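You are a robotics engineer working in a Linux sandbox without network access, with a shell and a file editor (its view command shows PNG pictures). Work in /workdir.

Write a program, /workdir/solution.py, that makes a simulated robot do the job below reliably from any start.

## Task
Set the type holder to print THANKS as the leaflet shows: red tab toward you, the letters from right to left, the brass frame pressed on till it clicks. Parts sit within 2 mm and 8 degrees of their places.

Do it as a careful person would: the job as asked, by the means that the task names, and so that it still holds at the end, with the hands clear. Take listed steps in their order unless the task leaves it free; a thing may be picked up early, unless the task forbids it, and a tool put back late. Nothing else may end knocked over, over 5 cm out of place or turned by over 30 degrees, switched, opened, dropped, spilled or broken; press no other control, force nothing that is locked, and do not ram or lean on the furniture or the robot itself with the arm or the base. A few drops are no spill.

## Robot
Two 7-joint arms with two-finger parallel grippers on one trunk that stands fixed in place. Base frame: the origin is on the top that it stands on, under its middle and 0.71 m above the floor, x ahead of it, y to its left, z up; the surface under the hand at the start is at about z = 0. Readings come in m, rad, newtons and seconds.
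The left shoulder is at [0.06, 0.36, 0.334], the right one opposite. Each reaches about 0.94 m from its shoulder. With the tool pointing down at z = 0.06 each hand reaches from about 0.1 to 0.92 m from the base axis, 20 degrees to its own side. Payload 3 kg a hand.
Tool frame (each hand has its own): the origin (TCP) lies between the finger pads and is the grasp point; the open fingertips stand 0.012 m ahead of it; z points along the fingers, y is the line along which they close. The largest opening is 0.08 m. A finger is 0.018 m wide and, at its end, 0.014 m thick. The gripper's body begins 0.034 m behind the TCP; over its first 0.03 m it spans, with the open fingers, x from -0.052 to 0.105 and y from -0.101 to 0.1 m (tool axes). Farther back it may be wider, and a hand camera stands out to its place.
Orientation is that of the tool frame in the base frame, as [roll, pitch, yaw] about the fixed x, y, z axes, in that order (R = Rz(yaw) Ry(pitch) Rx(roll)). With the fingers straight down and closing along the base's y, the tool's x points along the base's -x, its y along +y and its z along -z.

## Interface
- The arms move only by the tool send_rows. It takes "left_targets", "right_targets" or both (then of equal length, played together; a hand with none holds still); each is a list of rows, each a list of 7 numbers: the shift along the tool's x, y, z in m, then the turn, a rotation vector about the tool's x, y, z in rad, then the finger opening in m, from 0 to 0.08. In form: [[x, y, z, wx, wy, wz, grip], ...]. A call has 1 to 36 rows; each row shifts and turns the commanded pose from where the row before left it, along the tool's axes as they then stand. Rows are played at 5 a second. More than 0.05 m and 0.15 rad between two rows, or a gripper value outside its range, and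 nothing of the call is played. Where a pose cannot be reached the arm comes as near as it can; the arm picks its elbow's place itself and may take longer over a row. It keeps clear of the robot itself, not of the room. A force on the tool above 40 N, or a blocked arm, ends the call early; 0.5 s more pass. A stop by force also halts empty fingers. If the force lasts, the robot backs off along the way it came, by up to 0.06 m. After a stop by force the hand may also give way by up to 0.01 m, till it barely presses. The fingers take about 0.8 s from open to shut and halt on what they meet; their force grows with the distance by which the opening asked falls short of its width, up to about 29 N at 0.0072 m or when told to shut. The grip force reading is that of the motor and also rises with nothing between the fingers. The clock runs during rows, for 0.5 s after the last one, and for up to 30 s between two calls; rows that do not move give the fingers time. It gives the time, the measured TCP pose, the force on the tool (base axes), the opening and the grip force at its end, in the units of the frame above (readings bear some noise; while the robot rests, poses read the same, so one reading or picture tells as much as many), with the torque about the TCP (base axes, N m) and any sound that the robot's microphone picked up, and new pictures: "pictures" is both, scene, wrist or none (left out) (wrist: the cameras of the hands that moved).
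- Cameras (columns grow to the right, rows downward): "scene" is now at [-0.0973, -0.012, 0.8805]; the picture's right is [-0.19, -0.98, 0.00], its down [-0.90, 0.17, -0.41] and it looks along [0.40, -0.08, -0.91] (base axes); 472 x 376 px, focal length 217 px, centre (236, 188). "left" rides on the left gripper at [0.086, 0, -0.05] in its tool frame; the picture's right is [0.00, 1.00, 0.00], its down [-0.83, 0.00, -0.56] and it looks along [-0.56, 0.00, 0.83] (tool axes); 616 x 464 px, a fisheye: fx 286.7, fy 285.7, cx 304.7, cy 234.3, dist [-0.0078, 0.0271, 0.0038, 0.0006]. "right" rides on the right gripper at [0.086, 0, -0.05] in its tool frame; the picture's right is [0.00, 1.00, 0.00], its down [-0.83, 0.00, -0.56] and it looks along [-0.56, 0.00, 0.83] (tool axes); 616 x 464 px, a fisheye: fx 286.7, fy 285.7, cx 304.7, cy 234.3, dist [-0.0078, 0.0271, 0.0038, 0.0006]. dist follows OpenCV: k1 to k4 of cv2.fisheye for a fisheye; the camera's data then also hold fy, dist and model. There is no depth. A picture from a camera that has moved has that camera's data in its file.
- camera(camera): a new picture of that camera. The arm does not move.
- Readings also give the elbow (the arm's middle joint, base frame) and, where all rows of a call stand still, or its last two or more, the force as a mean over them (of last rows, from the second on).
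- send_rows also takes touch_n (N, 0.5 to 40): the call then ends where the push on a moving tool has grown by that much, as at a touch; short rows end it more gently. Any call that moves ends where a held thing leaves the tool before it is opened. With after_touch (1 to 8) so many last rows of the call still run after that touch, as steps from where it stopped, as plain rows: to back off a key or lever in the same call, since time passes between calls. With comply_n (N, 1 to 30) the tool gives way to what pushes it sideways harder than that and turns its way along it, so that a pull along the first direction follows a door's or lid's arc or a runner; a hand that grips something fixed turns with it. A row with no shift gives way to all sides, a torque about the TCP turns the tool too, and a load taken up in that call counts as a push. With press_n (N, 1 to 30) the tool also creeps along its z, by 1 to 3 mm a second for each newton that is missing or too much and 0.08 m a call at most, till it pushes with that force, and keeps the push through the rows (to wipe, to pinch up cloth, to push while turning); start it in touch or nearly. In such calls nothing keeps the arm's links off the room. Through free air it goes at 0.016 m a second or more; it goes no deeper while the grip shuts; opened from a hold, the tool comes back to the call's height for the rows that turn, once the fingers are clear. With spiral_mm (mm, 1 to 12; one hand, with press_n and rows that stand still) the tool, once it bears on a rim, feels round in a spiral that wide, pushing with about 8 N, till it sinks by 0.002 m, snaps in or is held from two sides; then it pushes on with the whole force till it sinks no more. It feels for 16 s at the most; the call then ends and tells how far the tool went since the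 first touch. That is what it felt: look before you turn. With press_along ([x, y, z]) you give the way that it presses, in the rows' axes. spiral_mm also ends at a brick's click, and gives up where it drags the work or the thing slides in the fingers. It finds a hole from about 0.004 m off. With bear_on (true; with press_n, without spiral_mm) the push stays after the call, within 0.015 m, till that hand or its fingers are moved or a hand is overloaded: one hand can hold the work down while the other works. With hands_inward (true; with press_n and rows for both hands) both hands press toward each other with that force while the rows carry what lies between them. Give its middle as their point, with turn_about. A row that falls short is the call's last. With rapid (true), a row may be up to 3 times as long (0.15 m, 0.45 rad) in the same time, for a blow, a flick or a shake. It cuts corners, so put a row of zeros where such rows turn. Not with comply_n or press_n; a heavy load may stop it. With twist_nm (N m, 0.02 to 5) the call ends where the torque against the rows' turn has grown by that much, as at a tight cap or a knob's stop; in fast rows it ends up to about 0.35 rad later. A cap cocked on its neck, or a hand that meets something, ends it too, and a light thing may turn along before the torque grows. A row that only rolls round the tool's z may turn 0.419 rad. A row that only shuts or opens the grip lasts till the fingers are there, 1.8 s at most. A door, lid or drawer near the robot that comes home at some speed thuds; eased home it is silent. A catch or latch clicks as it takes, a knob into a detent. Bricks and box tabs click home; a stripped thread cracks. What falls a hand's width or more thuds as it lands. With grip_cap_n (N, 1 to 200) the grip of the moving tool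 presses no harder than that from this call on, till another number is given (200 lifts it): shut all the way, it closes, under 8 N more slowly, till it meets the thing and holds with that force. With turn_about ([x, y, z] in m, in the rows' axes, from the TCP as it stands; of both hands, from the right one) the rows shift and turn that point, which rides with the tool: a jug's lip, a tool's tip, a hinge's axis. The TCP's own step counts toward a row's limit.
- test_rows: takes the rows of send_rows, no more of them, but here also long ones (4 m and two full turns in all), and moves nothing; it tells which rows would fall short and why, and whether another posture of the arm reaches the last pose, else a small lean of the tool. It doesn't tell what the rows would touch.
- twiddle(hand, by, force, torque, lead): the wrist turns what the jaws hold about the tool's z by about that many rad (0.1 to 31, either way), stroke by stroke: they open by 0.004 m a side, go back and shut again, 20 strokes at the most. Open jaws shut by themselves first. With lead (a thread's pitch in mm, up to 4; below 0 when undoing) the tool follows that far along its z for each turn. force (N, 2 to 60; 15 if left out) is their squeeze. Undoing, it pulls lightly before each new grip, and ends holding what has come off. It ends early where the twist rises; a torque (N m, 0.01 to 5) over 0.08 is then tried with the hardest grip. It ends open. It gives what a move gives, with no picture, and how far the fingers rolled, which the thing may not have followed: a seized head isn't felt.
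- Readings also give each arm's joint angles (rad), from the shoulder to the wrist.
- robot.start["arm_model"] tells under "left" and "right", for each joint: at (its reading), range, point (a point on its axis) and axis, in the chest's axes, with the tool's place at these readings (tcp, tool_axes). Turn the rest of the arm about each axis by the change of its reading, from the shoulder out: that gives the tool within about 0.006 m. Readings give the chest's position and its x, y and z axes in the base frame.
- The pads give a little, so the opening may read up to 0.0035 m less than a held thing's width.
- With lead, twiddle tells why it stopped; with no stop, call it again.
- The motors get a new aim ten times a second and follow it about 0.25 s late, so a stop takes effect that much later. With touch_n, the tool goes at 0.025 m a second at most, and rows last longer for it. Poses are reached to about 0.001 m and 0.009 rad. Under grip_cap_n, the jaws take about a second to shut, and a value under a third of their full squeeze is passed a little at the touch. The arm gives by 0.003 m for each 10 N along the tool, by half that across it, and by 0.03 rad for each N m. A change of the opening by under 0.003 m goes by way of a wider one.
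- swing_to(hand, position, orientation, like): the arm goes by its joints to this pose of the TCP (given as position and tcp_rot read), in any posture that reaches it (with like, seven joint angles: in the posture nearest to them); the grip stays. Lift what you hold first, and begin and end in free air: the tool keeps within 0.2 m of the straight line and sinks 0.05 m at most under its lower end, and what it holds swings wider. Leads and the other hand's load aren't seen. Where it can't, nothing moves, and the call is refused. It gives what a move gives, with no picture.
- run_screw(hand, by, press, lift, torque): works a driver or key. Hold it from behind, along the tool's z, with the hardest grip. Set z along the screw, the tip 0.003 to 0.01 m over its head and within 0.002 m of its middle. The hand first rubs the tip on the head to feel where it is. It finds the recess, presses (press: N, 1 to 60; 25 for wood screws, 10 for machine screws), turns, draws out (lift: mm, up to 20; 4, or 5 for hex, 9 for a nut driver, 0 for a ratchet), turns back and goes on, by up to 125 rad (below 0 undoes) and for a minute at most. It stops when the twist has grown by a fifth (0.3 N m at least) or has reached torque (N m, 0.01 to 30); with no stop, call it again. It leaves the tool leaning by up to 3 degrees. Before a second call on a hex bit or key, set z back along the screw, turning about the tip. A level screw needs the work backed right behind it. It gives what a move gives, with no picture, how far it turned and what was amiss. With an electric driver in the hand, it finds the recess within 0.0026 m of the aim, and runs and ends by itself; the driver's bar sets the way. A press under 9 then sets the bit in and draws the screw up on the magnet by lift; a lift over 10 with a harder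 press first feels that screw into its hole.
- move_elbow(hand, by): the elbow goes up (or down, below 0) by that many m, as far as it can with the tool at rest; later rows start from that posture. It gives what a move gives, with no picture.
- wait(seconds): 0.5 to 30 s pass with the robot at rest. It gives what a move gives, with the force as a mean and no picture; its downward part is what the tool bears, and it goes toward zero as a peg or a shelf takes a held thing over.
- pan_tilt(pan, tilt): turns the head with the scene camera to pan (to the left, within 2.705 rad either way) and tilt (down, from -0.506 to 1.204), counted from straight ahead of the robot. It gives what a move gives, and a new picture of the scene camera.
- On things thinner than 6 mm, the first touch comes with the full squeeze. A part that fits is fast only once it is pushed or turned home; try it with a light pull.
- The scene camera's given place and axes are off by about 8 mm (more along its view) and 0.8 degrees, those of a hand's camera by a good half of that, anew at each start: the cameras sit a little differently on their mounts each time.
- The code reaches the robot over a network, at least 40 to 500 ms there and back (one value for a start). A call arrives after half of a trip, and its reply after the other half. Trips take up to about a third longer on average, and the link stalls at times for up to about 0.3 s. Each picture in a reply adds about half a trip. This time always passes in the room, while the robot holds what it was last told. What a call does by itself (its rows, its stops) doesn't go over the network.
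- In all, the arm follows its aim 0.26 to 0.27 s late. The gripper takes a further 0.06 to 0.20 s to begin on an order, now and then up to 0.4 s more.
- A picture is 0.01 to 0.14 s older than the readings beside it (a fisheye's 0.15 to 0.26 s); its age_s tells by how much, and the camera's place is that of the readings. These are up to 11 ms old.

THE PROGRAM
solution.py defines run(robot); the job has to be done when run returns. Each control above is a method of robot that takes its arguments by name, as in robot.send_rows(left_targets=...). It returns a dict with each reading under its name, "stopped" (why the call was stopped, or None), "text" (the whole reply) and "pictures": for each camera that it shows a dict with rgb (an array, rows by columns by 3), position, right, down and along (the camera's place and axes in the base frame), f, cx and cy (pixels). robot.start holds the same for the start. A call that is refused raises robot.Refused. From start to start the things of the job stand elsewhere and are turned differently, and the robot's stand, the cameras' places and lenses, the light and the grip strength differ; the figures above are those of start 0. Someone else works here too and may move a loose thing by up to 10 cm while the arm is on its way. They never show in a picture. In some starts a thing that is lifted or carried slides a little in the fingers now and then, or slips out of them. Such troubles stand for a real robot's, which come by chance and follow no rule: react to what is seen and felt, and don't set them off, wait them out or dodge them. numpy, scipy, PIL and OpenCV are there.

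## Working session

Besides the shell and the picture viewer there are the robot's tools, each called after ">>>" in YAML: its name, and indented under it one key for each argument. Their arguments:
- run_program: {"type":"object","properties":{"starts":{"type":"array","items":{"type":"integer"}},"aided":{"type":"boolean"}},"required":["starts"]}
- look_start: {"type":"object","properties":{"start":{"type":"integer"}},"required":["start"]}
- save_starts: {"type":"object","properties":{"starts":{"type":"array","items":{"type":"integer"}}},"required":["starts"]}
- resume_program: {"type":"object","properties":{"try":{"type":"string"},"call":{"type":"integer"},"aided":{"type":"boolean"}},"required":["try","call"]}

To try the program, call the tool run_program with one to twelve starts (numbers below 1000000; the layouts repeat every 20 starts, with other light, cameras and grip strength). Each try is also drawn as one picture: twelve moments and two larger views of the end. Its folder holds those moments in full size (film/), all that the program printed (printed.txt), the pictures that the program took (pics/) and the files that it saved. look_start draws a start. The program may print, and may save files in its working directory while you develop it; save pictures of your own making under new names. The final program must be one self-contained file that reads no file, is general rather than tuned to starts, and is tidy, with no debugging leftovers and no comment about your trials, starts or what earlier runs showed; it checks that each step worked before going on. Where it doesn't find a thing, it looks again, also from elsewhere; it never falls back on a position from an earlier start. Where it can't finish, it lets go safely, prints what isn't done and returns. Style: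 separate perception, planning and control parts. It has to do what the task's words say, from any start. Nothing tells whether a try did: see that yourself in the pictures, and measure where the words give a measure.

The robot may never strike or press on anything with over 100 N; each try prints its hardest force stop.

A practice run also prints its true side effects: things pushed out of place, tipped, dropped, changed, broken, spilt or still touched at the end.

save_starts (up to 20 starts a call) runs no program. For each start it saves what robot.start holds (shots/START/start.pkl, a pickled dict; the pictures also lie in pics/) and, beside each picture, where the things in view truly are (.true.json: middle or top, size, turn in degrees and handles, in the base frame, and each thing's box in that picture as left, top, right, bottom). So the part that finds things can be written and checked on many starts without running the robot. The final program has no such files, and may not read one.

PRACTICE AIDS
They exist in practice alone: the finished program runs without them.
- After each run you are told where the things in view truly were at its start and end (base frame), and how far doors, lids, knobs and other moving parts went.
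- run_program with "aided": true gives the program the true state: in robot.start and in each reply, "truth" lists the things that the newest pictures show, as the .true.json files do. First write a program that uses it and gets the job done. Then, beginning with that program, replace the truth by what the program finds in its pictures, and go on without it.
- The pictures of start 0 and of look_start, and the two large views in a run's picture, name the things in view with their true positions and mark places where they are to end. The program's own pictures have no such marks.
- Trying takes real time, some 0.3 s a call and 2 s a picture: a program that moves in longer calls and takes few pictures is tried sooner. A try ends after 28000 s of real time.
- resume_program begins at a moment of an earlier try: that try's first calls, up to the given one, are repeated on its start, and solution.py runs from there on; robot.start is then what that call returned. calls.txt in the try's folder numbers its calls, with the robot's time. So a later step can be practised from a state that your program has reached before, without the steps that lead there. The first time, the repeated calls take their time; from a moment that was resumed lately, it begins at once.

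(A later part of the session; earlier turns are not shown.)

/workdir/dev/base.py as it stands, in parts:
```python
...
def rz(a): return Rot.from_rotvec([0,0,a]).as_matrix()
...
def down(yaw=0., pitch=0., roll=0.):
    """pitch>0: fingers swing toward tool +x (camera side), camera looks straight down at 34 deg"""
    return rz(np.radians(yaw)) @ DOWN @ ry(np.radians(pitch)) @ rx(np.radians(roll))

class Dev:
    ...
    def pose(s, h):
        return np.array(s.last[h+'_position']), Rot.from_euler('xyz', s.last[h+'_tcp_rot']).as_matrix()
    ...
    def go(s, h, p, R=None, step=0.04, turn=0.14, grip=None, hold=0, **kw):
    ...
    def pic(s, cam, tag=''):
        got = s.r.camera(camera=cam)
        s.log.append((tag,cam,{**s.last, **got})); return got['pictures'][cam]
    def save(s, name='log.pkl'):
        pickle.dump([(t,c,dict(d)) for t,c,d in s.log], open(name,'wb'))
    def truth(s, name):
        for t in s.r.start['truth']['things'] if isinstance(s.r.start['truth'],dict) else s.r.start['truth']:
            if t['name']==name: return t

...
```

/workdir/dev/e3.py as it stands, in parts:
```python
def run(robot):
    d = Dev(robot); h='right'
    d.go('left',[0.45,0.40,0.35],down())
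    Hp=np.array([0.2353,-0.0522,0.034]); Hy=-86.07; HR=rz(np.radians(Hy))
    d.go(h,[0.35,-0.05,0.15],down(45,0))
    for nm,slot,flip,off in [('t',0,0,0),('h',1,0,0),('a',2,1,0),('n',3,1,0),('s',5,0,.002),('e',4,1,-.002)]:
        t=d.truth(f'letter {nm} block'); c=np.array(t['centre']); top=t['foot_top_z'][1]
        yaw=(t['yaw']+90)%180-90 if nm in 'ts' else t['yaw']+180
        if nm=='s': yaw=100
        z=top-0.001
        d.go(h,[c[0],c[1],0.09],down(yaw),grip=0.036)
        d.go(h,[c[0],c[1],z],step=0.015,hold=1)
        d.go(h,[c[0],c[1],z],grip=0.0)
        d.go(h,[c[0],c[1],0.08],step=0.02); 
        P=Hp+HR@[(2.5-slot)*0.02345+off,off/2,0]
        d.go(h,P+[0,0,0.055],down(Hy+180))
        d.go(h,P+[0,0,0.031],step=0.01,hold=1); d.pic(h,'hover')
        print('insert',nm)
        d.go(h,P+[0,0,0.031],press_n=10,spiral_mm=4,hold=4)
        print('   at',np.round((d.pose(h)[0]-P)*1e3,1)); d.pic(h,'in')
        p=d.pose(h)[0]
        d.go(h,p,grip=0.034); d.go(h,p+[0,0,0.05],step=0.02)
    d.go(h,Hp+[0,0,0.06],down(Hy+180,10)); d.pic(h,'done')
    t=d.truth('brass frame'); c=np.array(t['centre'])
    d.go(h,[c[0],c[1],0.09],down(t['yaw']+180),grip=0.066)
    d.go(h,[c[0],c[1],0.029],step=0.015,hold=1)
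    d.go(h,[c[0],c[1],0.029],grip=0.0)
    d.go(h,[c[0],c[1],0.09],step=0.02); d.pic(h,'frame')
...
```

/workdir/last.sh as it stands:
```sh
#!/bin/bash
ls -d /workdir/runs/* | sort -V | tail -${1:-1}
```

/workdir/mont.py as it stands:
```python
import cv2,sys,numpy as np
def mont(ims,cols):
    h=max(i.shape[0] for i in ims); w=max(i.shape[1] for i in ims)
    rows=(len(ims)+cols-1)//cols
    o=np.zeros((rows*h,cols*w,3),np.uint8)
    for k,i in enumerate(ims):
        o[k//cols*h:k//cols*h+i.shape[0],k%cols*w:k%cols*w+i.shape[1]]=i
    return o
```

>>> run_program:
  starts: [0]
  aided: true

```text
start 0: the program ran to its end; ended at 210 s after 87 calls; force stops 10, the hardest at 58 N; side effects: ws holder is still touched; picture: runs/006_start0/film.png
truly, at the start (base frame, m): type holder middle [0.23, -0.052, 0.023], turned -86.0 degrees; letter t block middle [0.467, 0.093, 0.014], turned 44.0 degrees; letter h block middle [0.222, -0.178, 0.026], turned -130.0 degrees; letter a block middle [0.457, -0.025, 0.014], turned -88.0 degrees; letter n block middle [0.468, -0.08, 0.014], turned -73.0 degrees; letter k block middle [0.298, 0.109, 0.01], turned 99.0 degrees; letter s block middle [0.46, -0.132, 0.014], turned 100.0 degrees; brass frame middle [0.159, -0.057, 0.02], turned -86.0 degrees; stamp leaflet middle [0.637, 0.089, 0.133], turned -90.0 degrees; flask lid middle [0.717, -0.188, 0.147], turned -90.0 degrees; phone stand middle [0.402, -0.273, 0.037], turned -114.0 degrees; olive gel pen cap middle [0.4, 0.114, 0.004], turned 81.0 degrees; vacuum flask middle [0.717, -0.188, 0.073], turned -90.0 degrees; letter l block middle [0.38, -0.072, 0.026], turned -86.0 degrees; letter e block middle [0.313, -0.017, 0.026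], turned -86.0 degrees; frosted gel pen cap middle [0.319, 0.137, 0.004], turned -102.0 degrees
truly, at the end (base frame, m): type holder middle [0.316, -0.044, 0.052], turned -180.0 degrees; letter t block middle [0.42, 0.045, 0.014], turned 2.0 degrees; letter h block middle [0.222, -0.176, 0.026], turned -130.0 degrees; letter a block middle [0.456, -0.027, 0.014], turned -90.0 degrees; letter n block middle [0.468, -0.08, 0.014], turned -72.0 degrees; letter k block middle [0.285, 0.134, 0.01], turned -169.0 degrees; letter s block middle [0.461, -0.132, 0.014], turned 100.0 degrees; brass frame middle [0.158, -0.056, 0.02], turned -86.0 degrees; letter e block middle [0.274, -0.024, 0.024], turned -85.0 degrees; stamp work board middle [0.27, -0.048, 0.006], turned -86.0 degrees; letter l block middle [0.351, -0.062, 0.026], turned -34.0 degrees; frosted gel pen cap middle [0.321, 0.14, 0.004], turned -106.0 degrees; rollerball cap middle [0.254, 0.158, 0.005], turned 12.0 degrees; olive gel pen cap middle [0.4, 0.114, 0.004], turned 81.0 degrees; thick marker cap middle [0.293, 0.165, 0.007], turned -117.0 degrees; clipped twin-tip pen cap middle [0.263, 0.172, 0.005], turned -158.0 degrees
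l passed its limit at 44 N (the readings are from after the stop); the commanded pose is now the measured one']
t=183.3 go right [ 0.159 -0.057  0.029] err [-2.7  1.7 20.4] rot [0.22 0.2  0.63] F [-7.4, -4.4, 14.5] gap 0.0 ff 0.1 stop stopped in row 1 (right hand): the force on the tool passed its limit at 44 N (the readings are from after the stop); the commanded pose is now the measured one
   >> ['stops so far: 10, the hardest at 58 N']
t=184.5 go right [ 0.159 -0.057  0.09 ] err [-0.6 -0.6 -1.6] rot [-0.74 -0.06 -0.11] F [-0.6, -0.6, -8.0] gap 0.0 ff 0.1 stop None
   >> ['stops so far: 10, the hardest at 58 N']
t=185.7 go right [ 0.2353 -0.0522  0.09  ] err [-1.  -2.   0.3] rot [-0.79 -0.14 -0.45] F [-0.1, -0.2, -2.4] gap 0.0 ff 0.2 stop None
   >> ['stops so far: 10, the hardest at 58 N']
t=186.9 go right [ 0.2353 -0.0522  0.07  ] err [-1.  -1.5  1.4] rot [ 0.02 -0.32 -0.39] F [-0.3, -4.8, 0.5] gap 0.0 ff 0.1 stop None
   >> ['stops so far: 10, the hardest at 58 N', "stopped in row 2 (right hand): the force on the tool changed by as much as was asked; the commanded pose now lies on the row's line, as far along as the tool got"]
t=188.0 go right [ 0.2353 -0.0522  0.034 ] err [-0.9  0.1 35. ] rot [ 0.13 -0.2  -0.39] F [-0.6, 1.5, 0.1] gap 0.0 ff 0.0 stop stopped in row 2 (right hand): the force on the tool changed by as much as was asked; the commanded pose now lies on the row's line, as far along as the tool got
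   >> ['the right tool went since the first touch: [-0.0037, -0.0013, -0.0071]', 'stops so far: 10, the hardest at 58 N', 'stopped in row 5 (right hand): it sank and bears again, or is held from two sides; the commanded pose is now the measured one']
t=198.9 go right [ 0.2344 -0.0521  0.069 ] err [ -3.2  -2.1 -34.8] rot [-0.12  0.11 -2.06] F [-0.1, -1.3, 0.2] gap 0.0 ff 0.0 stop stopped in row 5 (right hand): it sank and bears again, or is held from two sides; the commanded pose is now the measured one
   at [-4.1 -2.   0.2]
   >> ['stops so far: 10, the hardest at 58 N']
t=204.6 go right [ 0.2312 -0.0542  0.0342] err [0. 0. 0.] rot [0. 0. 0.] F [-0.9, -0.6, -0.3] gap 0.0 ff 0.0 stop None
   >> ['stops so far: 10, the hardest at 58 N']
t=206.0 go right [ 0.2312 -0.0542  0.0942] err [ 0.3 -0.3 -3. ] rot [-0.92 -0.02 -0.06] F [1.0, 1.4, -7.6] gap 0.001 ff 0.1 stop None
   >> ['stops so far: 10, the hardest at 58 N']
t=209.8 go right [ 0.26  -0.05   0.065] err [-0.7  0.4 -0.3] rot [-0.21  0.52  0.03] F [0.9, -0.2, -7.1] gap 0.001 ff 0.2 stop None
```

```bash
cd /workdir; r=$(./last.sh); grep -B1 -A4 "^insert" $r/printed.txt | cut -c1-330 | grep -v "gap 0.03"; python3 -c "
import pickle,cv2,numpy as np
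from mont import mont
L=pickle.load(open('$r/log.pkl','rb'))
ims=[d['pictures'][c]['rgb'][::-1,::-1,::-1] for t,c,d in L]
cv2.imwrite('v/a.png',mont([ims[i] for i in (0,1,8,12,13,14,16,17,18)],3))
"
```

```text
t=16.5 go right [ 0.2393 -0.1107  0.065 ] err [ 0.2 -0.1 -0.6] rot [-0.11 -0.1   0.18] F [-0.5, 0.1, 0.2] gap 0.0 ff 23.1 stop None
insert t
   >> ['the right tool went since the first touch: [-0.001, -0.0009, -0.0119]', 'stopped in row 5 (right hand): it sank and bears again, or is held from two sides; the commanded pose is now the measured one']
t=27.0 go right [ 0.2393 -0.1107  0.065 ] err [ -0.1  -1.3 -30.8] rot [-0.17  0.02  0.58] F [0.7, 1.0, -0.8] gap 0.0 ff 22.6 stop stopped in row 5 (right hand): it sank and bears again, or is held from two sides; the commanded pose is now the measured one
   at [-0.1 -1.3  0.2]
t=32.8 go right [ 0.2392 -0.112   0.0342] err [0.  0.  0.1] rot [ 0.06  0.   -0.11] F [-0.2, 0.6, -0.2] gap 0.0013 ff 0.0 stop None
--
t=42.5 go right [ 0.2377 -0.0873  0.065 ] err [ 2.5  1.2 -3.7] rot [ 0.   -0.03  0.07] F [0.2, -3.7, -2.9] gap 0.0 ff 0.1 stop None
insert h
   >> ['the right tool went since the first touch: [-0.0004, 0.0014, 0.0002]', 'stops so far: 2, the hardest at 50 N', 'stopped in row 5 (right hand): it sank and bears again, or is held from two sides; the commanded pose is now the measured one']
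t=53.6 go right [ 0.2377 -0.0873  0.065 ] err [  2.    3.2 -24.8] rot [ 0.58 -0.05 -0.33] F [1.2, -0.9, -4.6] gap 0.0 ff 0.0 stop stopped in row 5 (right hand): it sank and bears again, or is held from two sides; the commanded pose is now the measured one
   at [2.  3.2 6.2]
   >> ['stops so far: 2, the hardest at 50 N']
--
t=69.2 go right [ 0.2361 -0.0639  0.065 ] err [-1.3  1.5 -0.2] rot [ 0.13 -0.2  -0.33] F [-0.1, 0.3, -8.6] gap 0.0 ff 0.0 stop None
insert a
   >> ['the right tool went since the first touch: [-0.0004, -0.0003, -0.0004]', 'stops so far: 4, the hardest at 53 N']
t=88.7 go right [ 0.2361 -0.0639  0.065 ] err [ -1.8   0.8 -28.1] rot [ 0.83 -0.32 -0.22] F [1.5, -6.9, 0.9] gap 0.0 ff 0.0 stop None
   at [-1.8  0.8  2.9]
   >> ['stops so far: 4, the hardest at 53 N']
--
t=105.5 go right [ 0.2345 -0.0405  0.065 ] err [ 1.6 -0.3  1.5] rot [ 0.69  0.01 -0.16] F [0.0, -0.6, -5.0] gap 0.0 ff 0.0 stop None
insert n
   >> ['the right tool went since the first touch: [0.0002, -0.0047, -0.0249]', 'stops so far: 6, the hardest at 53 N', 'stopped in row 5 (right hand): it sank and bears again, or is held from two sides; the commanded pose is now the measured one']
t=111.2 go right [ 0.2345 -0.0405  0.065 ] err [  1.8  -4.9 -23.8] rot [4.48 0.01 0.69] F [-0.3, 0.6, -4.5] gap 0.0 ff 0.1 stop stopped in row 5 (right hand): it sank and bears again, or is held from two sides; the commanded pose is now the measured one
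   at [ 1.8 -4.9  7.2]
   >> ['stops so far: 6, the hardest at 53 N']
--
t=126.8 go right [0.2324 0.0044 0.065 ] err [ 3.6  0.3 -0.7] rot [ 0.8   0.09 -0.22] F [0.1, -0.7, -5.7] gap 0.0001 ff 0.1 stop None
insert s
   >> ['the right tool went since the first touch: [0.0006, -0.0021, -0.009]', 'stops so far: 8, the hardest at 58 N', 'stopped in row 5 (right hand): it sank and bears again, or is held from two sides; the commanded pose is now the measured one']
t=130.6 go right [0.2324 0.0044 0.065 ] err [  4.2  -2.  -10.2] rot [ 2.66  0.5  -0.04] F [-0.3, 1.9, -3.1] gap 0.0001 ff 0.2 stop stopped in row 5 (right hand): it sank and bears again, or is held from two sides; the commanded pose is now the measured one
   at [ 4.2 -2.  20.8]
   >> ['stops so far: 8, the hardest at 58 N']
--
t=150.3 go right [ 0.2318 -0.0152  0.065 ] err [ 1.1 -1.4 -1.1] rot [-0.41  0.06  0.07] F [0.0, -0.5, -8.0] gap 0.0016 ff 0.1 stop None
insert e
   >> ['the right tool went since the first touch: [-0.0005, -0.0001, -0.0016]', 'stops so far: 8, the hardest at 58 N']
t=169.4 go right [ 0.2318 -0.0152  0.065 ] err [  0.8  -2.1 -26.7] rot [ 0.12 -0.03 -0.1 ] F [1.7, -7.4, 0.3] gap 0.0016 ff 0.0 stop None
   at [ 0.8 -2.1  4.3]
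   >> ['stops so far: 8, the hardest at 58 N']
```

View /workdir/v/a.png

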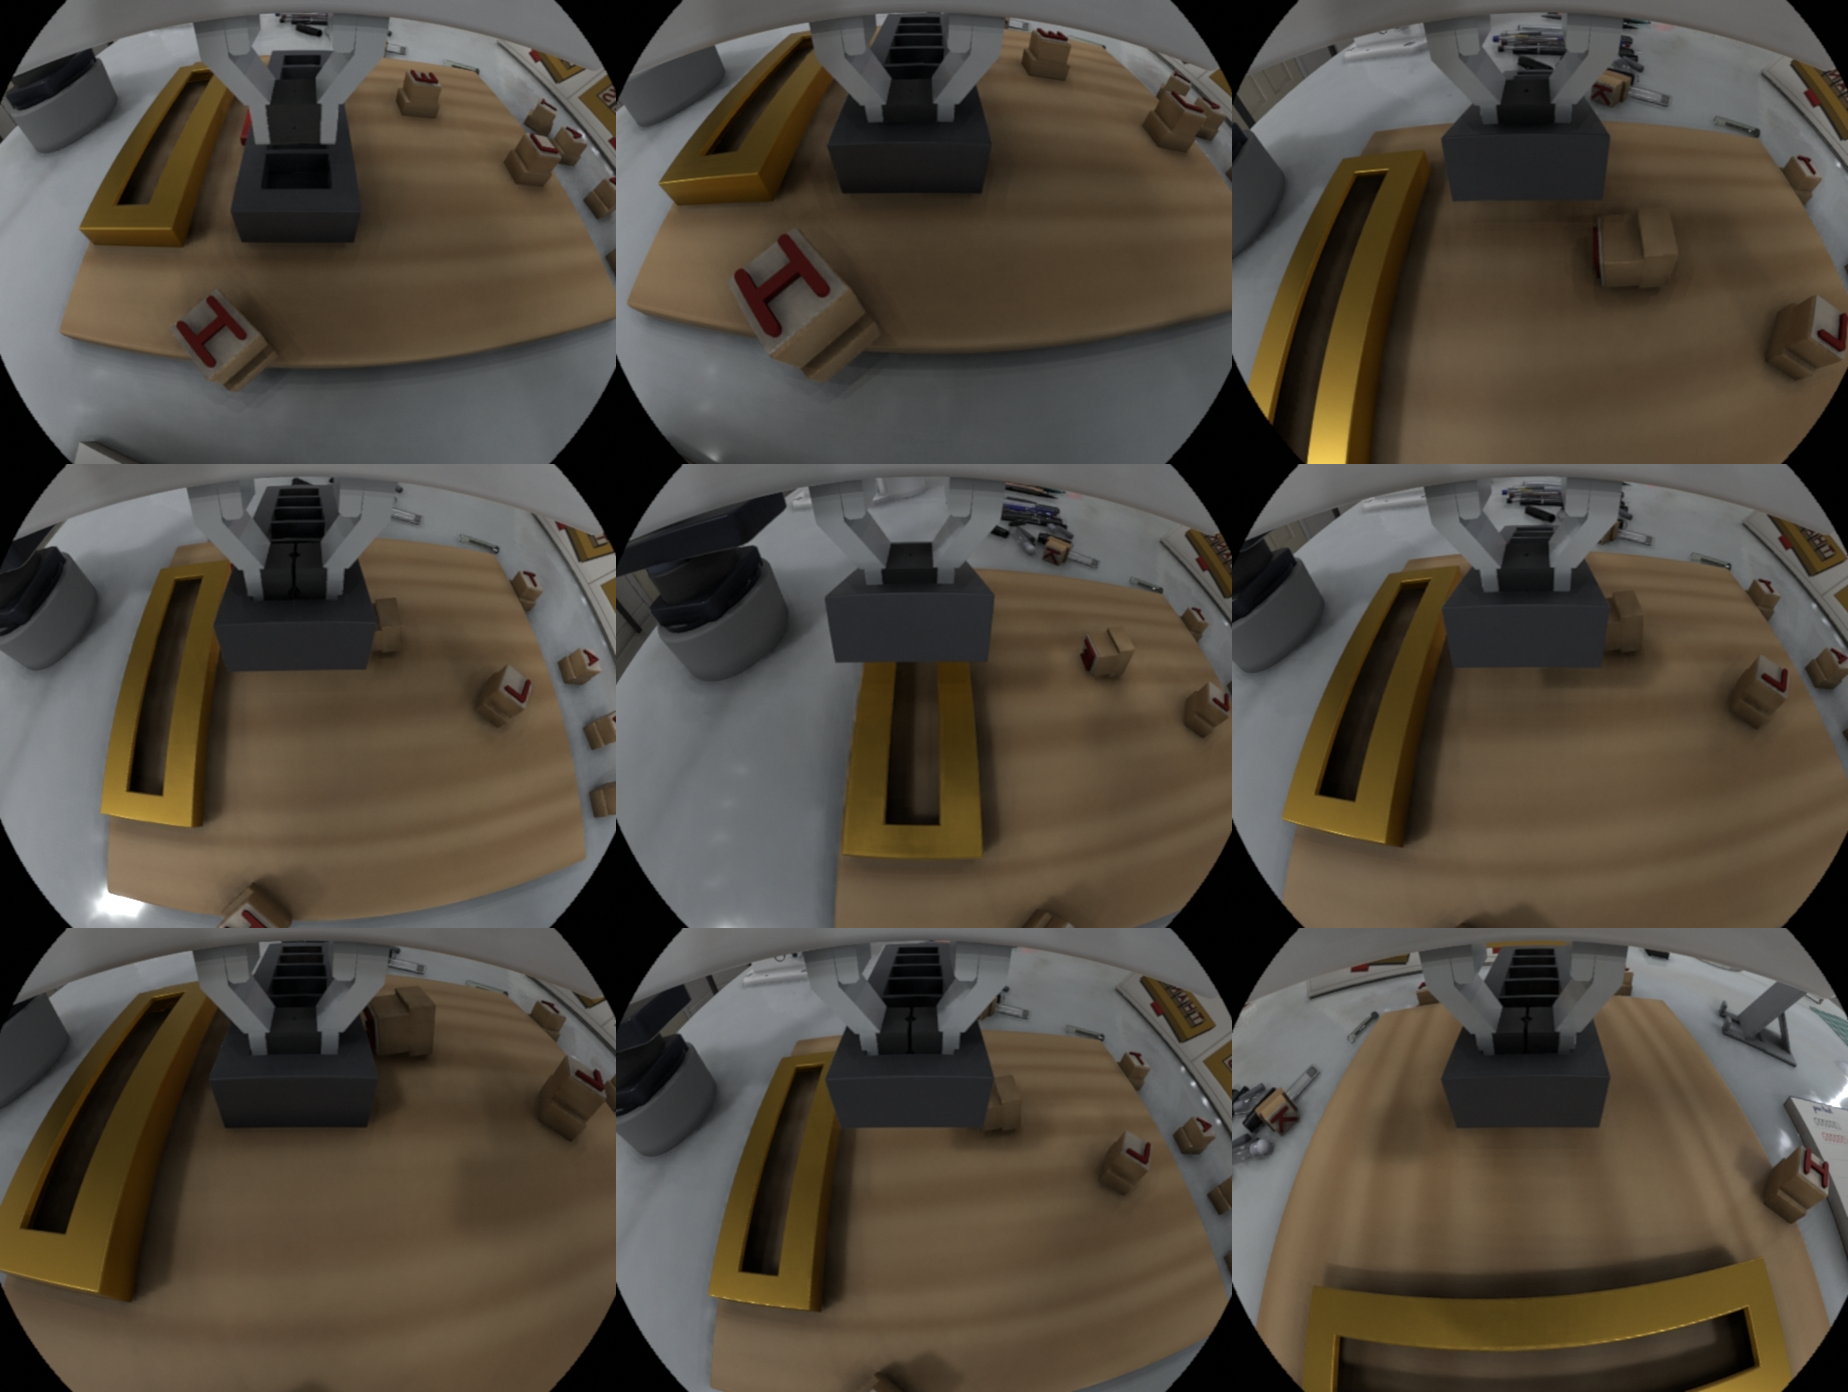

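```bash
cd /workdir; r=$(./last.sh); head -9 $r/printed.txt | cut -c1-260; python3 -c "
import pickle
L=pickle.load(open('$r/log.pkl','rb'))
print([ (t['name'],t['centre'],t['yaw']) for t in L[0][2]['truth'] if 'letter' in t['name']])
"; ls $r/film; python3 -c "
import cv2
a=cv2.imread('$r/film.png'); print(a.shape); cv2.imwrite('v/a.png',cv2.resize(a,None,fx=.8,fy=.8,interpolation=cv2.INTER_AREA))"
```

```text
t=2.8 go left [0.45 0.4  0.35] err [ 1.5  2.2 -1.9] rot [-0.09  0.   -0.03] F [0.6, -0.7, -0.1] gap 0.0799 ff 0.1 stop None
t=6.1 go right [ 0.35 -0.05  0.15] err [0.6 1.6 0. ] rot [-0.02  0.31 -0.1 ] F [-0.3, -0.5, 0.2] gap 0.0801 ff 0.0 stop None
t=7.9 go right [0.467 0.093 0.09 ] err [ 0.6 -3.2 -0.2] rot [ 0.01 -0.15 -0.08] F [0.7, -0.5, 0.8] gap 0.0356 ff 0.0 stop None
t=9.7 go right [0.467 0.093 0.027] err [0.9 0.6 1.2] rot [ 0.05 -0.19 -0.08] F [0.7, -0.1, 0.5] gap 0.0356 ff 0.0 stop None
t=11.7 go right [0.467 0.093 0.027] err [0.9 0.5 1.2] rot [ 0.05 -0.19 -0.08] F [0.0, 0.1, -0.4] gap 0.0 ff 23.0 stop None
t=12.8 go right [0.467 0.093 0.08 ] err [0.2 0.4 1.5] rot [ 0.05 -0.19 -0.08] F [-0.3, 0.0, 0.3] gap 0.0 ff 22.5 stop None
t=15.1 go right [ 0.2393 -0.1107  0.089 ] err [-0.6 -0.3 -1.2] rot [ 0.01 -0.21  0.18] F [-0.5, -1.0, -0.1] gap 0.0 ff 23.1 stop None
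t=16.5 go right [ 0.2393 -0.1107  0.065 ] err [ 0.2 -0.1 -0.6] rot [-0.11 -0.1   0.18] F [-0.5, 0.1, 0.2] gap 0.0 ff 23.1 stop None
insert t
[('letter t block', [0.451, 0.015, 0.014], 48.0), ('letter h block', [0.222, -0.178, 0.026], -130.0), ('letter a block', [0.457, -0.025, 0.014], -88.0), ('letter n block', [0.468, -0.08, 0.014], -73.0), ('letter k block', [0.298, 0.109, 0.01], 99.0), ('letter s block', [0.46, -0.132, 0.014], 100.0), ('letter e block', [0.313, -0.017, 0.026], -86.0), ('letter l block', [0.38, -0.072, 0.026], -86.0)]
00_0s.png
01_12s.png
02_33s.png
03_54s.png
04_65s.png
05_95s.png
06_101s.png
07_118s.png
08_137s.png
09_169s.png
10_199s.png
11_210s.png
(1000, 1280, 3)
```

View /workdir/v/a.png

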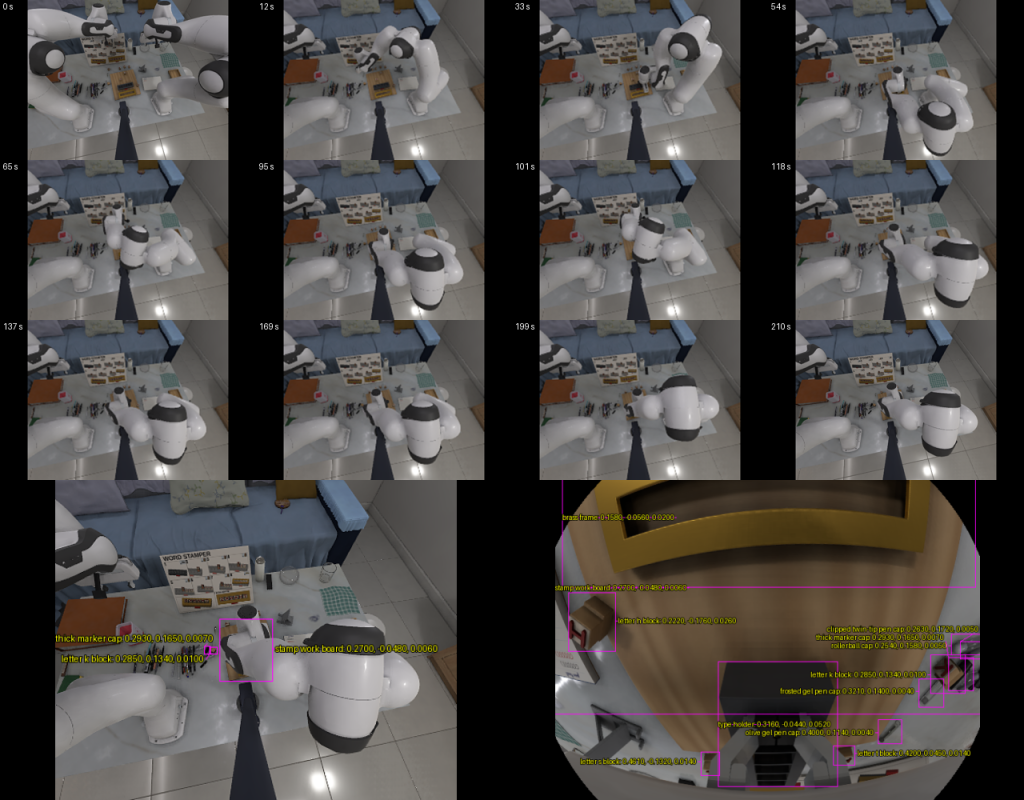

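```bash
cd /workdir; python3 - <<'E'
s=open('dev/base.py').read()
s=s.replace("""        for t in s.r.start['truth']['things'] if isinstance(s.r.start['truth'],dict) else s.r.start['truth']:
            if t['name']==name: return t""","""        for d in [x[2] for x in s.log[::-1]]+[s.r.start]:
            for t in d['truth']:
                if t['name']==name: return t""")
open('dev/base.py','w').write(s)
s=open('dev/e3.py').read()
s=s.replace("""        t=d.truth(f'letter {nm} block'); c=np.array(t['centre']); top=t['foot_top_z'][1]
        yaw=(t['yaw']+90)%180-90 if nm in 'ts' else t['yaw']+180
        if nm=='s': yaw=100
        z=top-0.001
        d.go(h,[c[0],c[1],0.09],down(yaw),grip=0.036)
""","""        for k in range(3):
            t=d.truth(f'letter {nm} block'); c=np.array(t['centre']); top=t['foot_top_z'][1]
            yaw=(t['yaw']+40)%180-40
            z=top-0.001
            d.go(h,[c[0],c[1],0.06],down(yaw),grip=0.036); d.pic(h,'pre')
            if np.linalg.norm(d.truth(f'letter {nm} block')['centre']-c)<0.002: break
""")
s=s.replace("d.go(h,[c[0],c[1],0.08],step=0.02); ","d.go(h,[c[0],c[1],0.08],step=0.02)\n        if d.last[h+'_finger_gap']<0.01: print('EMPTY'); continue")
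s=s.replace("('e',4,1,-.002)]","('e',4,1,-.002)]").replace("P+[0,0,0.031]","P+[0,0,0.032]")
s=s.replace("d.pic(h,'in')","d.pic(h,'in'); print('   holder',d.truth('type holder'), d.truth(f'letter {nm} block'))")
open('dev/e3.py','w').write(s)
E
cat dev/base.py dev/e3.py > solution.py
```

```text
(no output)
```

>>> run_program:
  starts: [0]
  aided: true

```text
start 0: the program ran to its end; ended at 164 s after 93 calls; force stops 8, the hardest at 45 N; side effects: ws e is still touched; ws e does not stay where it was left; picture: runs/007_start0/film.png
truly, at the start (base frame, m): type holder middle [0.23, -0.052, 0.023], turned -86.0 degrees; letter t block middle [0.467, 0.093, 0.014], turned 44.0 degrees; letter h block middle [0.222, -0.178, 0.026], turned -130.0 degrees; letter a block middle [0.457, -0.025, 0.014], turned -88.0 degrees; letter n block middle [0.468, -0.08, 0.014], turned -73.0 degrees; letter k block middle [0.298, 0.109, 0.01], turned 99.0 degrees; letter s block middle [0.46, -0.132, 0.014], turned 100.0 degrees; brass frame middle [0.159, -0.057, 0.02], turned -86.0 degrees; stamp leaflet middle [0.637, 0.089, 0.133], turned -90.0 degrees; flask lid middle [0.717, -0.188, 0.147], turned -90.0 degrees; phone stand middle [0.402, -0.273, 0.037], turned -114.0 degrees; olive gel pen cap middle [0.4, 0.114, 0.004], turned 81.0 degrees; vacuum flask middle [0.717, -0.188, 0.073], turned -90.0 degrees; letter l block middle [0.38, -0.072, 0.026], turned -86.0 degrees; letter e block middle [0.313, -0.017, 0.026], turned -86.0 degrees; frosted gel pen cap middle [0.319, 0.137, 0.004], turned -102.0 degrees
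truly, at the end (base frame, m): type holder middle [0.235, -0.017, 0.023], turned -84.0 degrees; letter t block middle [0.246, -0.075, 0.036], turned 96.0 degrees; letter h block middle [0.257, -0.143, 0.024], turned 22.0 degrees; letter a block middle [0.191, -0.05, 0.024], turned -175.0 degrees; letter n block middle [0.143, -0.052, 0.034], turned -84.0 degrees; letter k block middle [0.298, 0.109, 0.01], turned 99.0 degrees; letter s block middle [0.235, 0.009, 0.048], turned 95.0 degrees; brass frame middle [0.141, -0.059, 0.02], turned -84.0 degrees; letter e block middle [0.245, -0.015, 0.052], turned -102.0 degrees; stamp work board middle [0.27, -0.049, 0.006], turned -86.0 degrees; letter l block middle [0.38, -0.072, 0.026], turned -86.0 degrees; frosted gel pen cap middle [0.319, 0.137, 0.004], turned -102.0 degrees; rollerball cap middle [0.254, 0.158, 0.005], turned 12.0 degrees; thick marker cap middle [0.292, 0.163, 0.007], turned -125.0 degrees; olive gel pen cap middle [0.4, 0.114, 0.004], turned 81.0 degrees; clipped twin-tip pen cap middle [0.263, 0.172, 0.005], turned -158.0 degrees
p); the commanded pose is now the measured one']
t=146.0 go right [ 0.159 -0.057  0.029] err [-1.  -2.6 25.2] rot [-0.14 -1.33 -0.67] F [-3.2, -2.7, 5.1] gap 0.0594 ff 0.1 stop stopped in row 1 (right hand): the force on the tool passed its limit at 40 N (the readings are from after the stop); the commanded pose is now the measured one
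   >> ['stops so far: 7, the hardest at 45 N']
t=147.6 go right [ 0.159 -0.057  0.09 ] err [ 1.1 -0.9  3. ] rot [ 0.23  0.93 -0.01] F [0.0, 0.1, 0.2] gap 0.0 ff 21.8 stop None
   >> ['stops so far: 7, the hardest at 45 N']
t=148.7 go right [ 0.2353 -0.0522  0.09  ] err [ 0.1 -1.9  3.5] rot [0.04 1.07 0.18] F [0.5, 0.5, -0.3] gap 0.0 ff 22.5 stop None
   >> ['stops so far: 7, the hardest at 45 N']
t=149.9 go right [ 0.2353 -0.0522  0.07  ] err [ 0.1 -1.7  3.2] rot [0.34 0.92 0.19] F [0.3, 0.2, -0.7] gap 0.0 ff 22.1 stop None
   >> ['stops so far: 7, the hardest at 45 N', "stopped in row 11 (right hand): the force on the tool changed by as much as was asked; the commanded pose now lies on the row's line, as far along as the tool got"]
t=152.8 go right [ 0.2353 -0.0522  0.034 ] err [-0.3  0.6 12.2] rot [0.33 1.03 0.19] F [-1.2, 0.6, 1.0] gap 0.0 ff 22.5 stop stopped in row 11 (right hand): the force on the tool changed by as much as was asked; the commanded pose now lies on the row's line, as far along as the tool got
   >> ['the right tool went since the first touch: [-0.0036, 0.0016, 0.0003]', 'stops so far: 8, the hardest at 45 N', 'stopped in row 5 (right hand): the force on the tool passed its limit at 40 N (the readings are from after the stop); the commanded pose is now the measured one']
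t=158.1 go right [ 0.235  -0.0516  0.0462] err [-3.7  1.7  0.4] rot [-0.28 -0.13 -0.  ] F [0.8, -1.1, 1.2] gap 0.0 ff 0.3 stop stopped in row 5 (right hand): the force on the tool passed its limit at 40 N (the readings are from after the stop); the commanded pose is now the measured one
   at [-4.   2.3 12.6]
   >> ['stops so far: 8, the hardest at 45 N']
t=159.8 go right [ 0.2313 -0.0499  0.0466] err [1.5 0.4 3.5] rot [-0.06  0.8   0.12] F [6.2, 0.1, 14.2] gap 0.0689 ff 0.1 stop None
   >> ['stops so far: 8, the hardest at 45 N']
t=161.1 go right [ 0.2313 -0.0499  0.1066] err [-0.1 -1.1 -1.3] rot [ 0.07 -0.11 -0.  ] F [0.7, 0.6, -0.1] gap 0.0698 ff 0.0 stop None
   >> ['stops so far: 8, the hardest at 45 N']
t=164.2 go right [ 0.26  -0.05   0.065] err [2.1 1.6 6.8] rot [ 1.53  0.28 -0.61] F [3.9, 1.8, 16.6] gap 0.0703 ff 1.2 stop None
```

```bash
cd /workdir; r=$(./last.sh); grep -B1 -A4 "^insert" $r/printed.txt | cut -c1-330 | sed 's/the commanded pose is now the measured one//g; s/stopped in row 5 (right hand)//g' | grep -v "gap 0.03"; python3 -c "
import pickle,cv2,numpy as np
from mont import mont
L=pickle.load(open('$r/log.pkl','rb'))
g=lambda tag:[d['pictures'][c]['rgb'][::-1,::-1,::-1] for t,c,d in L if t==tag]
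cv2.imwrite('v/a.png',mont([g('hover')[0],g('hover')[3],g('in')[3]]+g('done')+g('frame')+g('framehover')+g('framein')+g('end'),3))
"
```

```text
t=17.1 go right [ 0.2393 -0.1107  0.066 ] err [-0.1  0.4 -1.1] rot [-0.01  0.09 -0.33] F [0.4, -0.1, 0.0] gap 0.0191 ff 29.1 stop None
insert t
   >> ['the right tool went since the first touch: [0.0009, -0.0009, 0.0001]', ': it sank and bears again, or is held from two sides; ']
t=22.8 go right [ 0.2393 -0.1107  0.066 ] err [  0.9  -0.8 -17.3] rot [0.4  0.06 0.76] F [-0.5, -0.3, 2.5] gap 0.0191 ff 29.3 stop : it sank and bears again, or is held from two sides; 
   at [ 0.9 -0.8 14.7]
   holder {'name': 'type holder', 'centre': [0.231, -0.053, 0.023], 'size': [0.16, 0.058, 0.022], 'yaw': -86.0, 'tilt': 0, 'foot_top_z': [0.012, 0.034]} {'name': 'letter t block', 'centre': [0.24, -0.111, 0.036], 'size': [0.02, 0.026, 0.028], 'yaw': 95.0, 'tilt': 0, 'foot_top_z': [0.022, 0.05]}
--
t=34.3 go right [ 0.2377 -0.0873  0.066 ] err [1.6 2.4 9. ] rot [-0.1  -0.21  0.07] F [-0.1, -0.1, 0.2] gap 0.0191 ff 28.7 stop stopped in row 3 (right hand): the force on the tool passed its limit at 40 N (the readings are from after the stop); 
insert h
   >> ['the right tool went since the first touch: [-0.001, 0.002, 0.0]', 'stops so far: 1, the hardest at 40 N']
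t=51.7 go right [ 0.2377 -0.0873  0.066 ] err [0.3 4.3 8.8] rot [-0.01  0.11 -1.38] F [-1.4, -0.9, 5.7] gap 0.0191 ff 29.2 stop None
   at [ 0.3  4.3 40.8]
   holder {'name': 'type holder', 'centre': [0.235, -0.017, 0.023], 'size': [0.16, 0.058, 0.022], 'yaw': -84.0, 'tilt': 0, 'foot_top_z': [0.012, 0.034]} {'name': 'letter h block', 'centre': [0.238, -0.084, 0.064], 'size': [0.02, 0.026, 0.028], 'yaw': -87.0, 'tilt': 0, 'foot_top_z': [0.05, 0.078]}
--
t=64.8 go right [ 0.2361 -0.0639  0.066 ] err [-2.3  0.2  9. ] rot [-0.17  0.02  1.27] F [0.4, 0.8, 0.1] gap 0.0192 ff 29.0 stop stopped in row 4 (right hand): the force on the tool passed its limit at 40 N (the readings are from after the stop); 
insert a
   >> ['the right tool went since the first touch: [0.0007, -0.0004, -0.0002]', 'stops so far: 3, the hardest at 44 N', 'stopped in row 2 (right hand): the force on the tool passed its limit at 44 N (the readings are from after the stop); ']
t=66.0 go right [ 0.2361 -0.0639  0.066 ] err [-1.6  0.9  8.6] rot [-0.23  0.04  0.11] F [0.1, 0.5, -0.1] gap 0.0191 ff 28.5 stop stopped in row 2 (right hand): the force on the tool passed its limit at 44 N (the readings are from after the stop); 
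   at [-1.6  0.9 40.6]
   holder {'name': 'type holder', 'centre': [0.235, -0.017, 0.023], 'size': [0.16, 0.058, 0.022], 'yaw': -84.0, 'tilt': 0, 'foot_top_z': [0.012, 0.034]} {'name': 'letter a block', 'centre': [0.234, -0.065, 0.064], 'size': [0.02, 0.026, 0.028], 'yaw': -85.0, 'tilt': 3, 'foot_top_z': [0.049, 0.078]}
--
t=78.1 go right [ 0.2345 -0.0405  0.066 ] err [ 0.6  1.3 12.6] rot [-0.    0.02  0.18] F [-0.6, -0.2, 3.4] gap 0.0192 ff 29.1 stop stopped in row 4 (right hand): the force on the tool passed its limit at 40 N (the readings are from after the stop); 
insert n
   >> ['the right tool went since the first touch: [0.0009, 0.0006, 0.0004]', 'stops so far: 5, the hardest at 45 N', 'stopped in row 3 (right hand): the force on the tool passed its limit at 45 N (the readings are from after the stop); ']
t=79.3 go right [ 0.2345 -0.0405  0.066 ] err [ 1.8  2.2 12.6] rot [ 0.12 -0.11 -0.  ] F [1.3, 1.2, 4.3] gap 0.0192 ff 29.0 stop stopped in row 3 (right hand): the force on the tool passed its limit at 45 N (the readings are from after the stop); 
   at [ 1.8  2.2 44.6]
   holder {'name': 'type holder', 'centre': [0.235, -0.017, 0.023], 'size': [0.16, 0.058, 0.022], 'yaw': -84.0, 'tilt': 0, 'foot_top_z': [0.012, 0.034]} {'name': 'letter n block', 'centre': [0.236, -0.039, 0.068], 'size': [0.02, 0.026, 0.028], 'yaw': -86.0, 'tilt': 2, 'foot_top_z': [0.053, 0.083]}
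--
t=91.8 go right [0.2324 0.0044 0.066 ] err [ 2.2 -1.3 -2.5] rot [0.04 0.21 0.07] F [0.4, 0.1, -0.7] gap 0.0194 ff 29.4 stop None
insert s
   >> ['the right tool went since the first touch: [-0.0006, -0.0021, 0.0]', 'stops so far: 5, the hardest at 45 N']
t=109.3 go right [0.2324 0.0044 0.066 ] err [ 1.7 -3.2 -4. ] rot [ 0.3  -0.19 -0.05] F [1.3, 2.3, 5.6] gap 0.0194 ff 29.1 stop None
   at [ 1.7 -3.2 28. ]
   holder {'name': 'type holder', 'centre': [0.235, -0.017, 0.023], 'size': [0.16, 0.058, 0.022], 'yaw': -84.0, 'tilt': 0, 'foot_top_z': [0.012, 0.034]} {'name': 'letter s block', 'centre': [0.234, 0.003, 0.048], 'size': [0.02, 0.026, 0.028], 'yaw': 94.0, 'tilt': 0, 'foot_top_z': [0.034, 0.062]}
--
t=120.5 go right [ 0.2318 -0.0152  0.066 ] err [ 0.5 -0.9 -0.8] rot [-0.25  0.3   0.18] F [-1.7, -1.0, 6.9] gap 0.019 ff 29.0 stop None
insert e
   >> ['the right tool went since the first touch: [0.0004, -0.0015, 0.0]', 'stops so far: 5, the hardest at 45 N']
t=137.5 go right [ 0.2318 -0.0152  0.066 ] err [ 0.8 -2.5 -0.8] rot [-0.01  0.21 -0.56] F [0.9, 2.0, 7.4] gap 0.019 ff 28.6 stop None
   at [ 0.8 -2.5 31.2]
   holder {'name': 'type holder', 'centre': [0.235, -0.017, 0.023], 'size': [0.16, 0.058, 0.022], 'yaw': -84.0, 'tilt': 0, 'foot_top_z': [0.012, 0.034]} {'name': 'letter e block', 'centre': [0.233, -0.019, 0.048], 'size': [0.02, 0.026, 0.028], 'yaw': -86.0, 'tilt': 0, 'foot_top_z': [0.034, 0.062]}
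```

View /workdir/v/a.png

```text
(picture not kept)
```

```bash
cd /workdir; cat > dev/e4.py <<'E'
def holder_pose(d):
    t=d.truth('type holder'); R=rz(np.radians(t['yaw']))
    return np.array(t['centre'])+R@[0,0.005,0.011], t['yaw']
def run(robot):
    d = Dev(robot); h='right'
    d.go('left',[0.45,0.35,0.35],down())
    d.go(h,[0.3,0.0,0.15],down(45,0))
    for k in range(3):
        t=d.truth('brass frame'); c=np.array(t['centre'])
        d.go(h,[c[0],c[1],0.08],down(t['yaw']+180),grip=0.066); d.pic(h,'pre')
        if np.linalg.norm(d.truth('brass frame')['centre']-c)<0.002: break
    d.go(h,[c[0],c[1],0.029],step=0.015,hold=1,touch_n=5)
    d.go(h,[c[0],c[1],0.029],grip=0.0)
    d.go(h,[c[0],c[1],0.09],step=0.02); d.pic(h,'frame')
    print('weight',robot.wait(seconds=2)['right_contact_force'])
    d.go(h,[0.33,-0.05,0.26],down(90,0)); d.go(h,[0.36,-0.05,0.26],down(90,-50))
    d.go('left',[0.36,0.2,0.2],down(-90,-40),hold=1); d.pic('left','under')
    d.go('left',[0.45,0.35,0.35],down())
    d.go(h,[0.3,0.0,0.2],down(90,0))
    for k in range(3):
        Hp,Hy=holder_pose(d)
        d.go(h,Hp+[0,0,0.04],down(Hy+180),hold=1); d.pic(h,'hover')
        if np.linalg.norm(holder_pose(d)[0]-Hp)<0.002: break
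    d.go(h,Hp+[0,0,0.0],touch_n=4,step=0.004);  d.pic(h,'touch'); print(d.truth('brass frame'),d.truth('type holder'))
    d.go(h,d.pose(h)[0],press_n=12,spiral_mm=3,hold=4)
    print('   at',np.round((d.pose(h)[0]-Hp)*1e3,1)); d.pic(h,'in'); print(d.truth('brass frame'),d.truth('type holder'))
    for k in range(8):
        p=(d.cmd[h] or d.pose(h))[0]
        d.go(h,p-[0,0,0.0012],hold=2)
        print('   at',np.round((d.pose(h)[0]-Hp)*1e3,1), [t for t in d.last['truth'] if t['name']=='brass frame'])
        if abs(d.last[h+'_contact_force'][2])>27 or d.last['stopped']: break
    d.pic(h,'pressed'); print(d.truth('brass frame'),d.truth('type holder'))
    p=d.pose(h)[0]
    d.go(h,p,grip=0.07); d.go(h,p+[0,0,0.06],step=0.02); d.pic(h,'end')
    d.go(h,Hp+[0.04,0,0.035],down(0,0)); d.pic(h,'end')
    d.save()
E
cat dev/base.py dev/e4.py > solution.py
```

```text
(no output)
```

>>> run_program:
  starts: [6]
  aided: true

```text
start 6: the program ran to its end; ended at 57 s after 32 calls; force stops 1, the hardest at 40 N; side effects: none; picture: runs/008_start6/film.png
truly, at the start (base frame, m): type holder middle [0.245, 0.01, 0.023], turned -90.0 degrees; letter t block middle [0.472, 0.069, 0.014], turned 112.0 degrees; letter h block middle [0.184, -0.109, 0.026], turned -68.0 degrees; letter a block middle [0.325, 0.154, 0.014], turned -98.0 degrees; letter n block middle [0.357, 0.079, 0.026], turned -179.0 degrees; letter k block middle [0.311, -0.019, 0.026], turned 32.0 degrees; letter s block middle [0.324, -0.149, 0.012], turned 165.0 degrees; brass frame middle [0.173, 0.01, 0.02], turned -90.0 degrees; stamp leaflet middle [0.609, 0.136, 0.133], turned -88.0 degrees; phone stand middle [0.402, -0.223, 0.037], turned -114.0 degrees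; flask lid middle [0.717, -0.138, 0.147], turned -90.0 degrees; frosted glass bowl middle [0.693, -0.32, 0.021], turned -90.0 degrees; olive gel pen cap middle [0.4, 0.164, 0.004], turned 81.0 degrees; remote control middle [0.679, -0.192, 0.007], turned -99.0 degrees; vacuum flask middle [0.717, -0.138, 0.073], turned -90.0 degrees; letter l block middle [0.393, -0.02, 0.026], turned -90.0 degrees
truly, at the end (base frame, m): type holder middle [0.245, 0.01, 0.023], turned -90.0 degrees; letter t block middle [0.472, 0.069, 0.014], turned 112.0 degrees; letter h block middle [0.184, -0.109, 0.026], turned -68.0 degrees; letter a block middle [0.325, 0.154, 0.014], turned -98.0 degrees; letter n block middle [0.357, 0.079, 0.026], turned -179.0 degrees; letter k block middle [0.311, -0.019, 0.026], turned 32.0 degrees; letter s block middle [0.324, -0.149, 0.012], turned 165.0 degrees; brass frame middle [0.172, 0.009, 0.02], turned -90.0 degrees; stamp work board middle [0.285, 0.01, 0.006], turned -90.0 degrees; letter e block middle [0.33, 0.04, 0.026], turned -90.0 degrees; letter l block middle [0.393, -0.02, 0.026], turned -90.0 degrees; frosted gel pen cap middle [0.319, 0.187, 0.004], turned -102.0 degrees; olive gel pen cap middle [0.4, 0.164, 0.004], turned 81.0 degrees; rollerball cap middle [0.254, 0.208, 0.005], turned 12.0 degrees; thick marker cap middle [0.292, 0.212, 0.007], turned -125.0 degrees; clipped twin-tip pen cap middle [0.263, 0.222, 0.005], turned -158.0 degrees
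0.0002 ff 17.5 stop None
   at [ 0.4 -9.3 12.1] [{'name': 'brass frame', 'centre': [0.173, 0.008, 0.02], 'size': [0.166, 0.054, 0.015], 'yaw': -90.0, 'tilt': 0, 'foot_top_z': [0.012, 0.027]}]
t=46.5 go right [0.2505 0.0007 0.0437] err [-0.1  0.   2.4] rot [0. 0. 0.] F [6.4, 0.9, 15.5] gap 0.0002 ff 17.6 stop None
   at [ 0.4 -9.3 12.1] [{'name': 'brass frame', 'centre': [0.172, 0.008, 0.02], 'size': [0.166, 0.054, 0.015], 'yaw': -90.0, 'tilt': 0, 'foot_top_z': [0.012, 0.027]}]
t=47.8 go right [0.2505 0.0007 0.0425] err [-0.2  0.   3.6] rot [0. 0. 0.] F [5.9, -0.5, 18.1] gap 0.0002 ff 17.5 stop None
   at [ 0.3 -9.3 12.1] [{'name': 'brass frame', 'centre': [0.172, 0.008, 0.02], 'size': [0.166, 0.054, 0.015], 'yaw': -90.0, 'tilt': 0, 'foot_top_z': [0.012, 0.027]}]
t=49.1 go right [0.2505 0.0007 0.0413] err [-0.2  0.   4.7] rot [0. 0. 0.] F [5.7, -3.1, 22.1] gap 0.0002 ff 17.4 stop None
   at [ 0.3 -9.3 12. ] [{'name': 'brass frame', 'centre': [0.172, 0.009, 0.02], 'size': [0.166, 0.054, 0.015], 'yaw': -90.0, 'tilt': 0, 'foot_top_z': [0.012, 0.027]}]
t=50.5 go right [0.2505 0.0007 0.0401] err [-0.3  0.   5.9] rot [ 0.11 -0.    0.  ] F [4.9, -3.4, 27.8] gap 0.0002 ff 17.3 stop None
   at [ 0.2 -9.3 12. ] [{'name': 'brass frame', 'centre': [0.172, 0.009, 0.02], 'size': [0.166, 0.054, 0.015], 'yaw': -90.0, 'tilt': 0, 'foot_top_z': [0.012, 0.027]}]
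{'name': 'brass frame', 'centre': [0.172, 0.009, 0.02], 'size': [0.166, 0.054, 0.015], 'yaw': -90.0, 'tilt': 0, 'foot_top_z': [0.012, 0.027]} {'name': 'type holder', 'centre': [0.245, 0.01, 0.023], 'size': [0.16, 0.058, 0.022], 'yaw': -90.0, 'tilt': 0, 'foot_top_z': [0.012, 0.034]}
   >> ['stops so far: 1, the hardest at 40 N', 'stopped in row 1 (right hand): the force on the tool passed its limit at 40 N (the readings are from after the stop); the commanded pose is now the measured one']
t=52.1 go right [0.2502 0.0007 0.046 ] err [-3.4 -1.1  0. ] rot [-0.51  0.42  0.29] F [1.0, -1.1, 4.8] gap 0.0251 ff 1.1 stop stopped in row 1 (right hand): the force on the tool passed its limit at 40 N (the readings are from after the stop); the commanded pose is now the measured one
   >> ['stops so far: 1, the hardest at 40 N']
t=53.6 go right [0.2502 0.0007 0.106 ] err [ 4.4  0.6 -0.7] rot [ 0.29 -0.13 -0.06] F [-0.4, -0.7, -0.6] gap 0.0699 ff 0.0 stop None
   >> ['stops so far: 1, the hardest at 40 N']
t=57.0 go right [0.29  0.01  0.069] err [ 3.2 -0.8  0.6] rot [ 0.09 -0.   -0.32] F [0.6, -0.4, 0.3] gap 0.0699 ff 0.0 stop None
```

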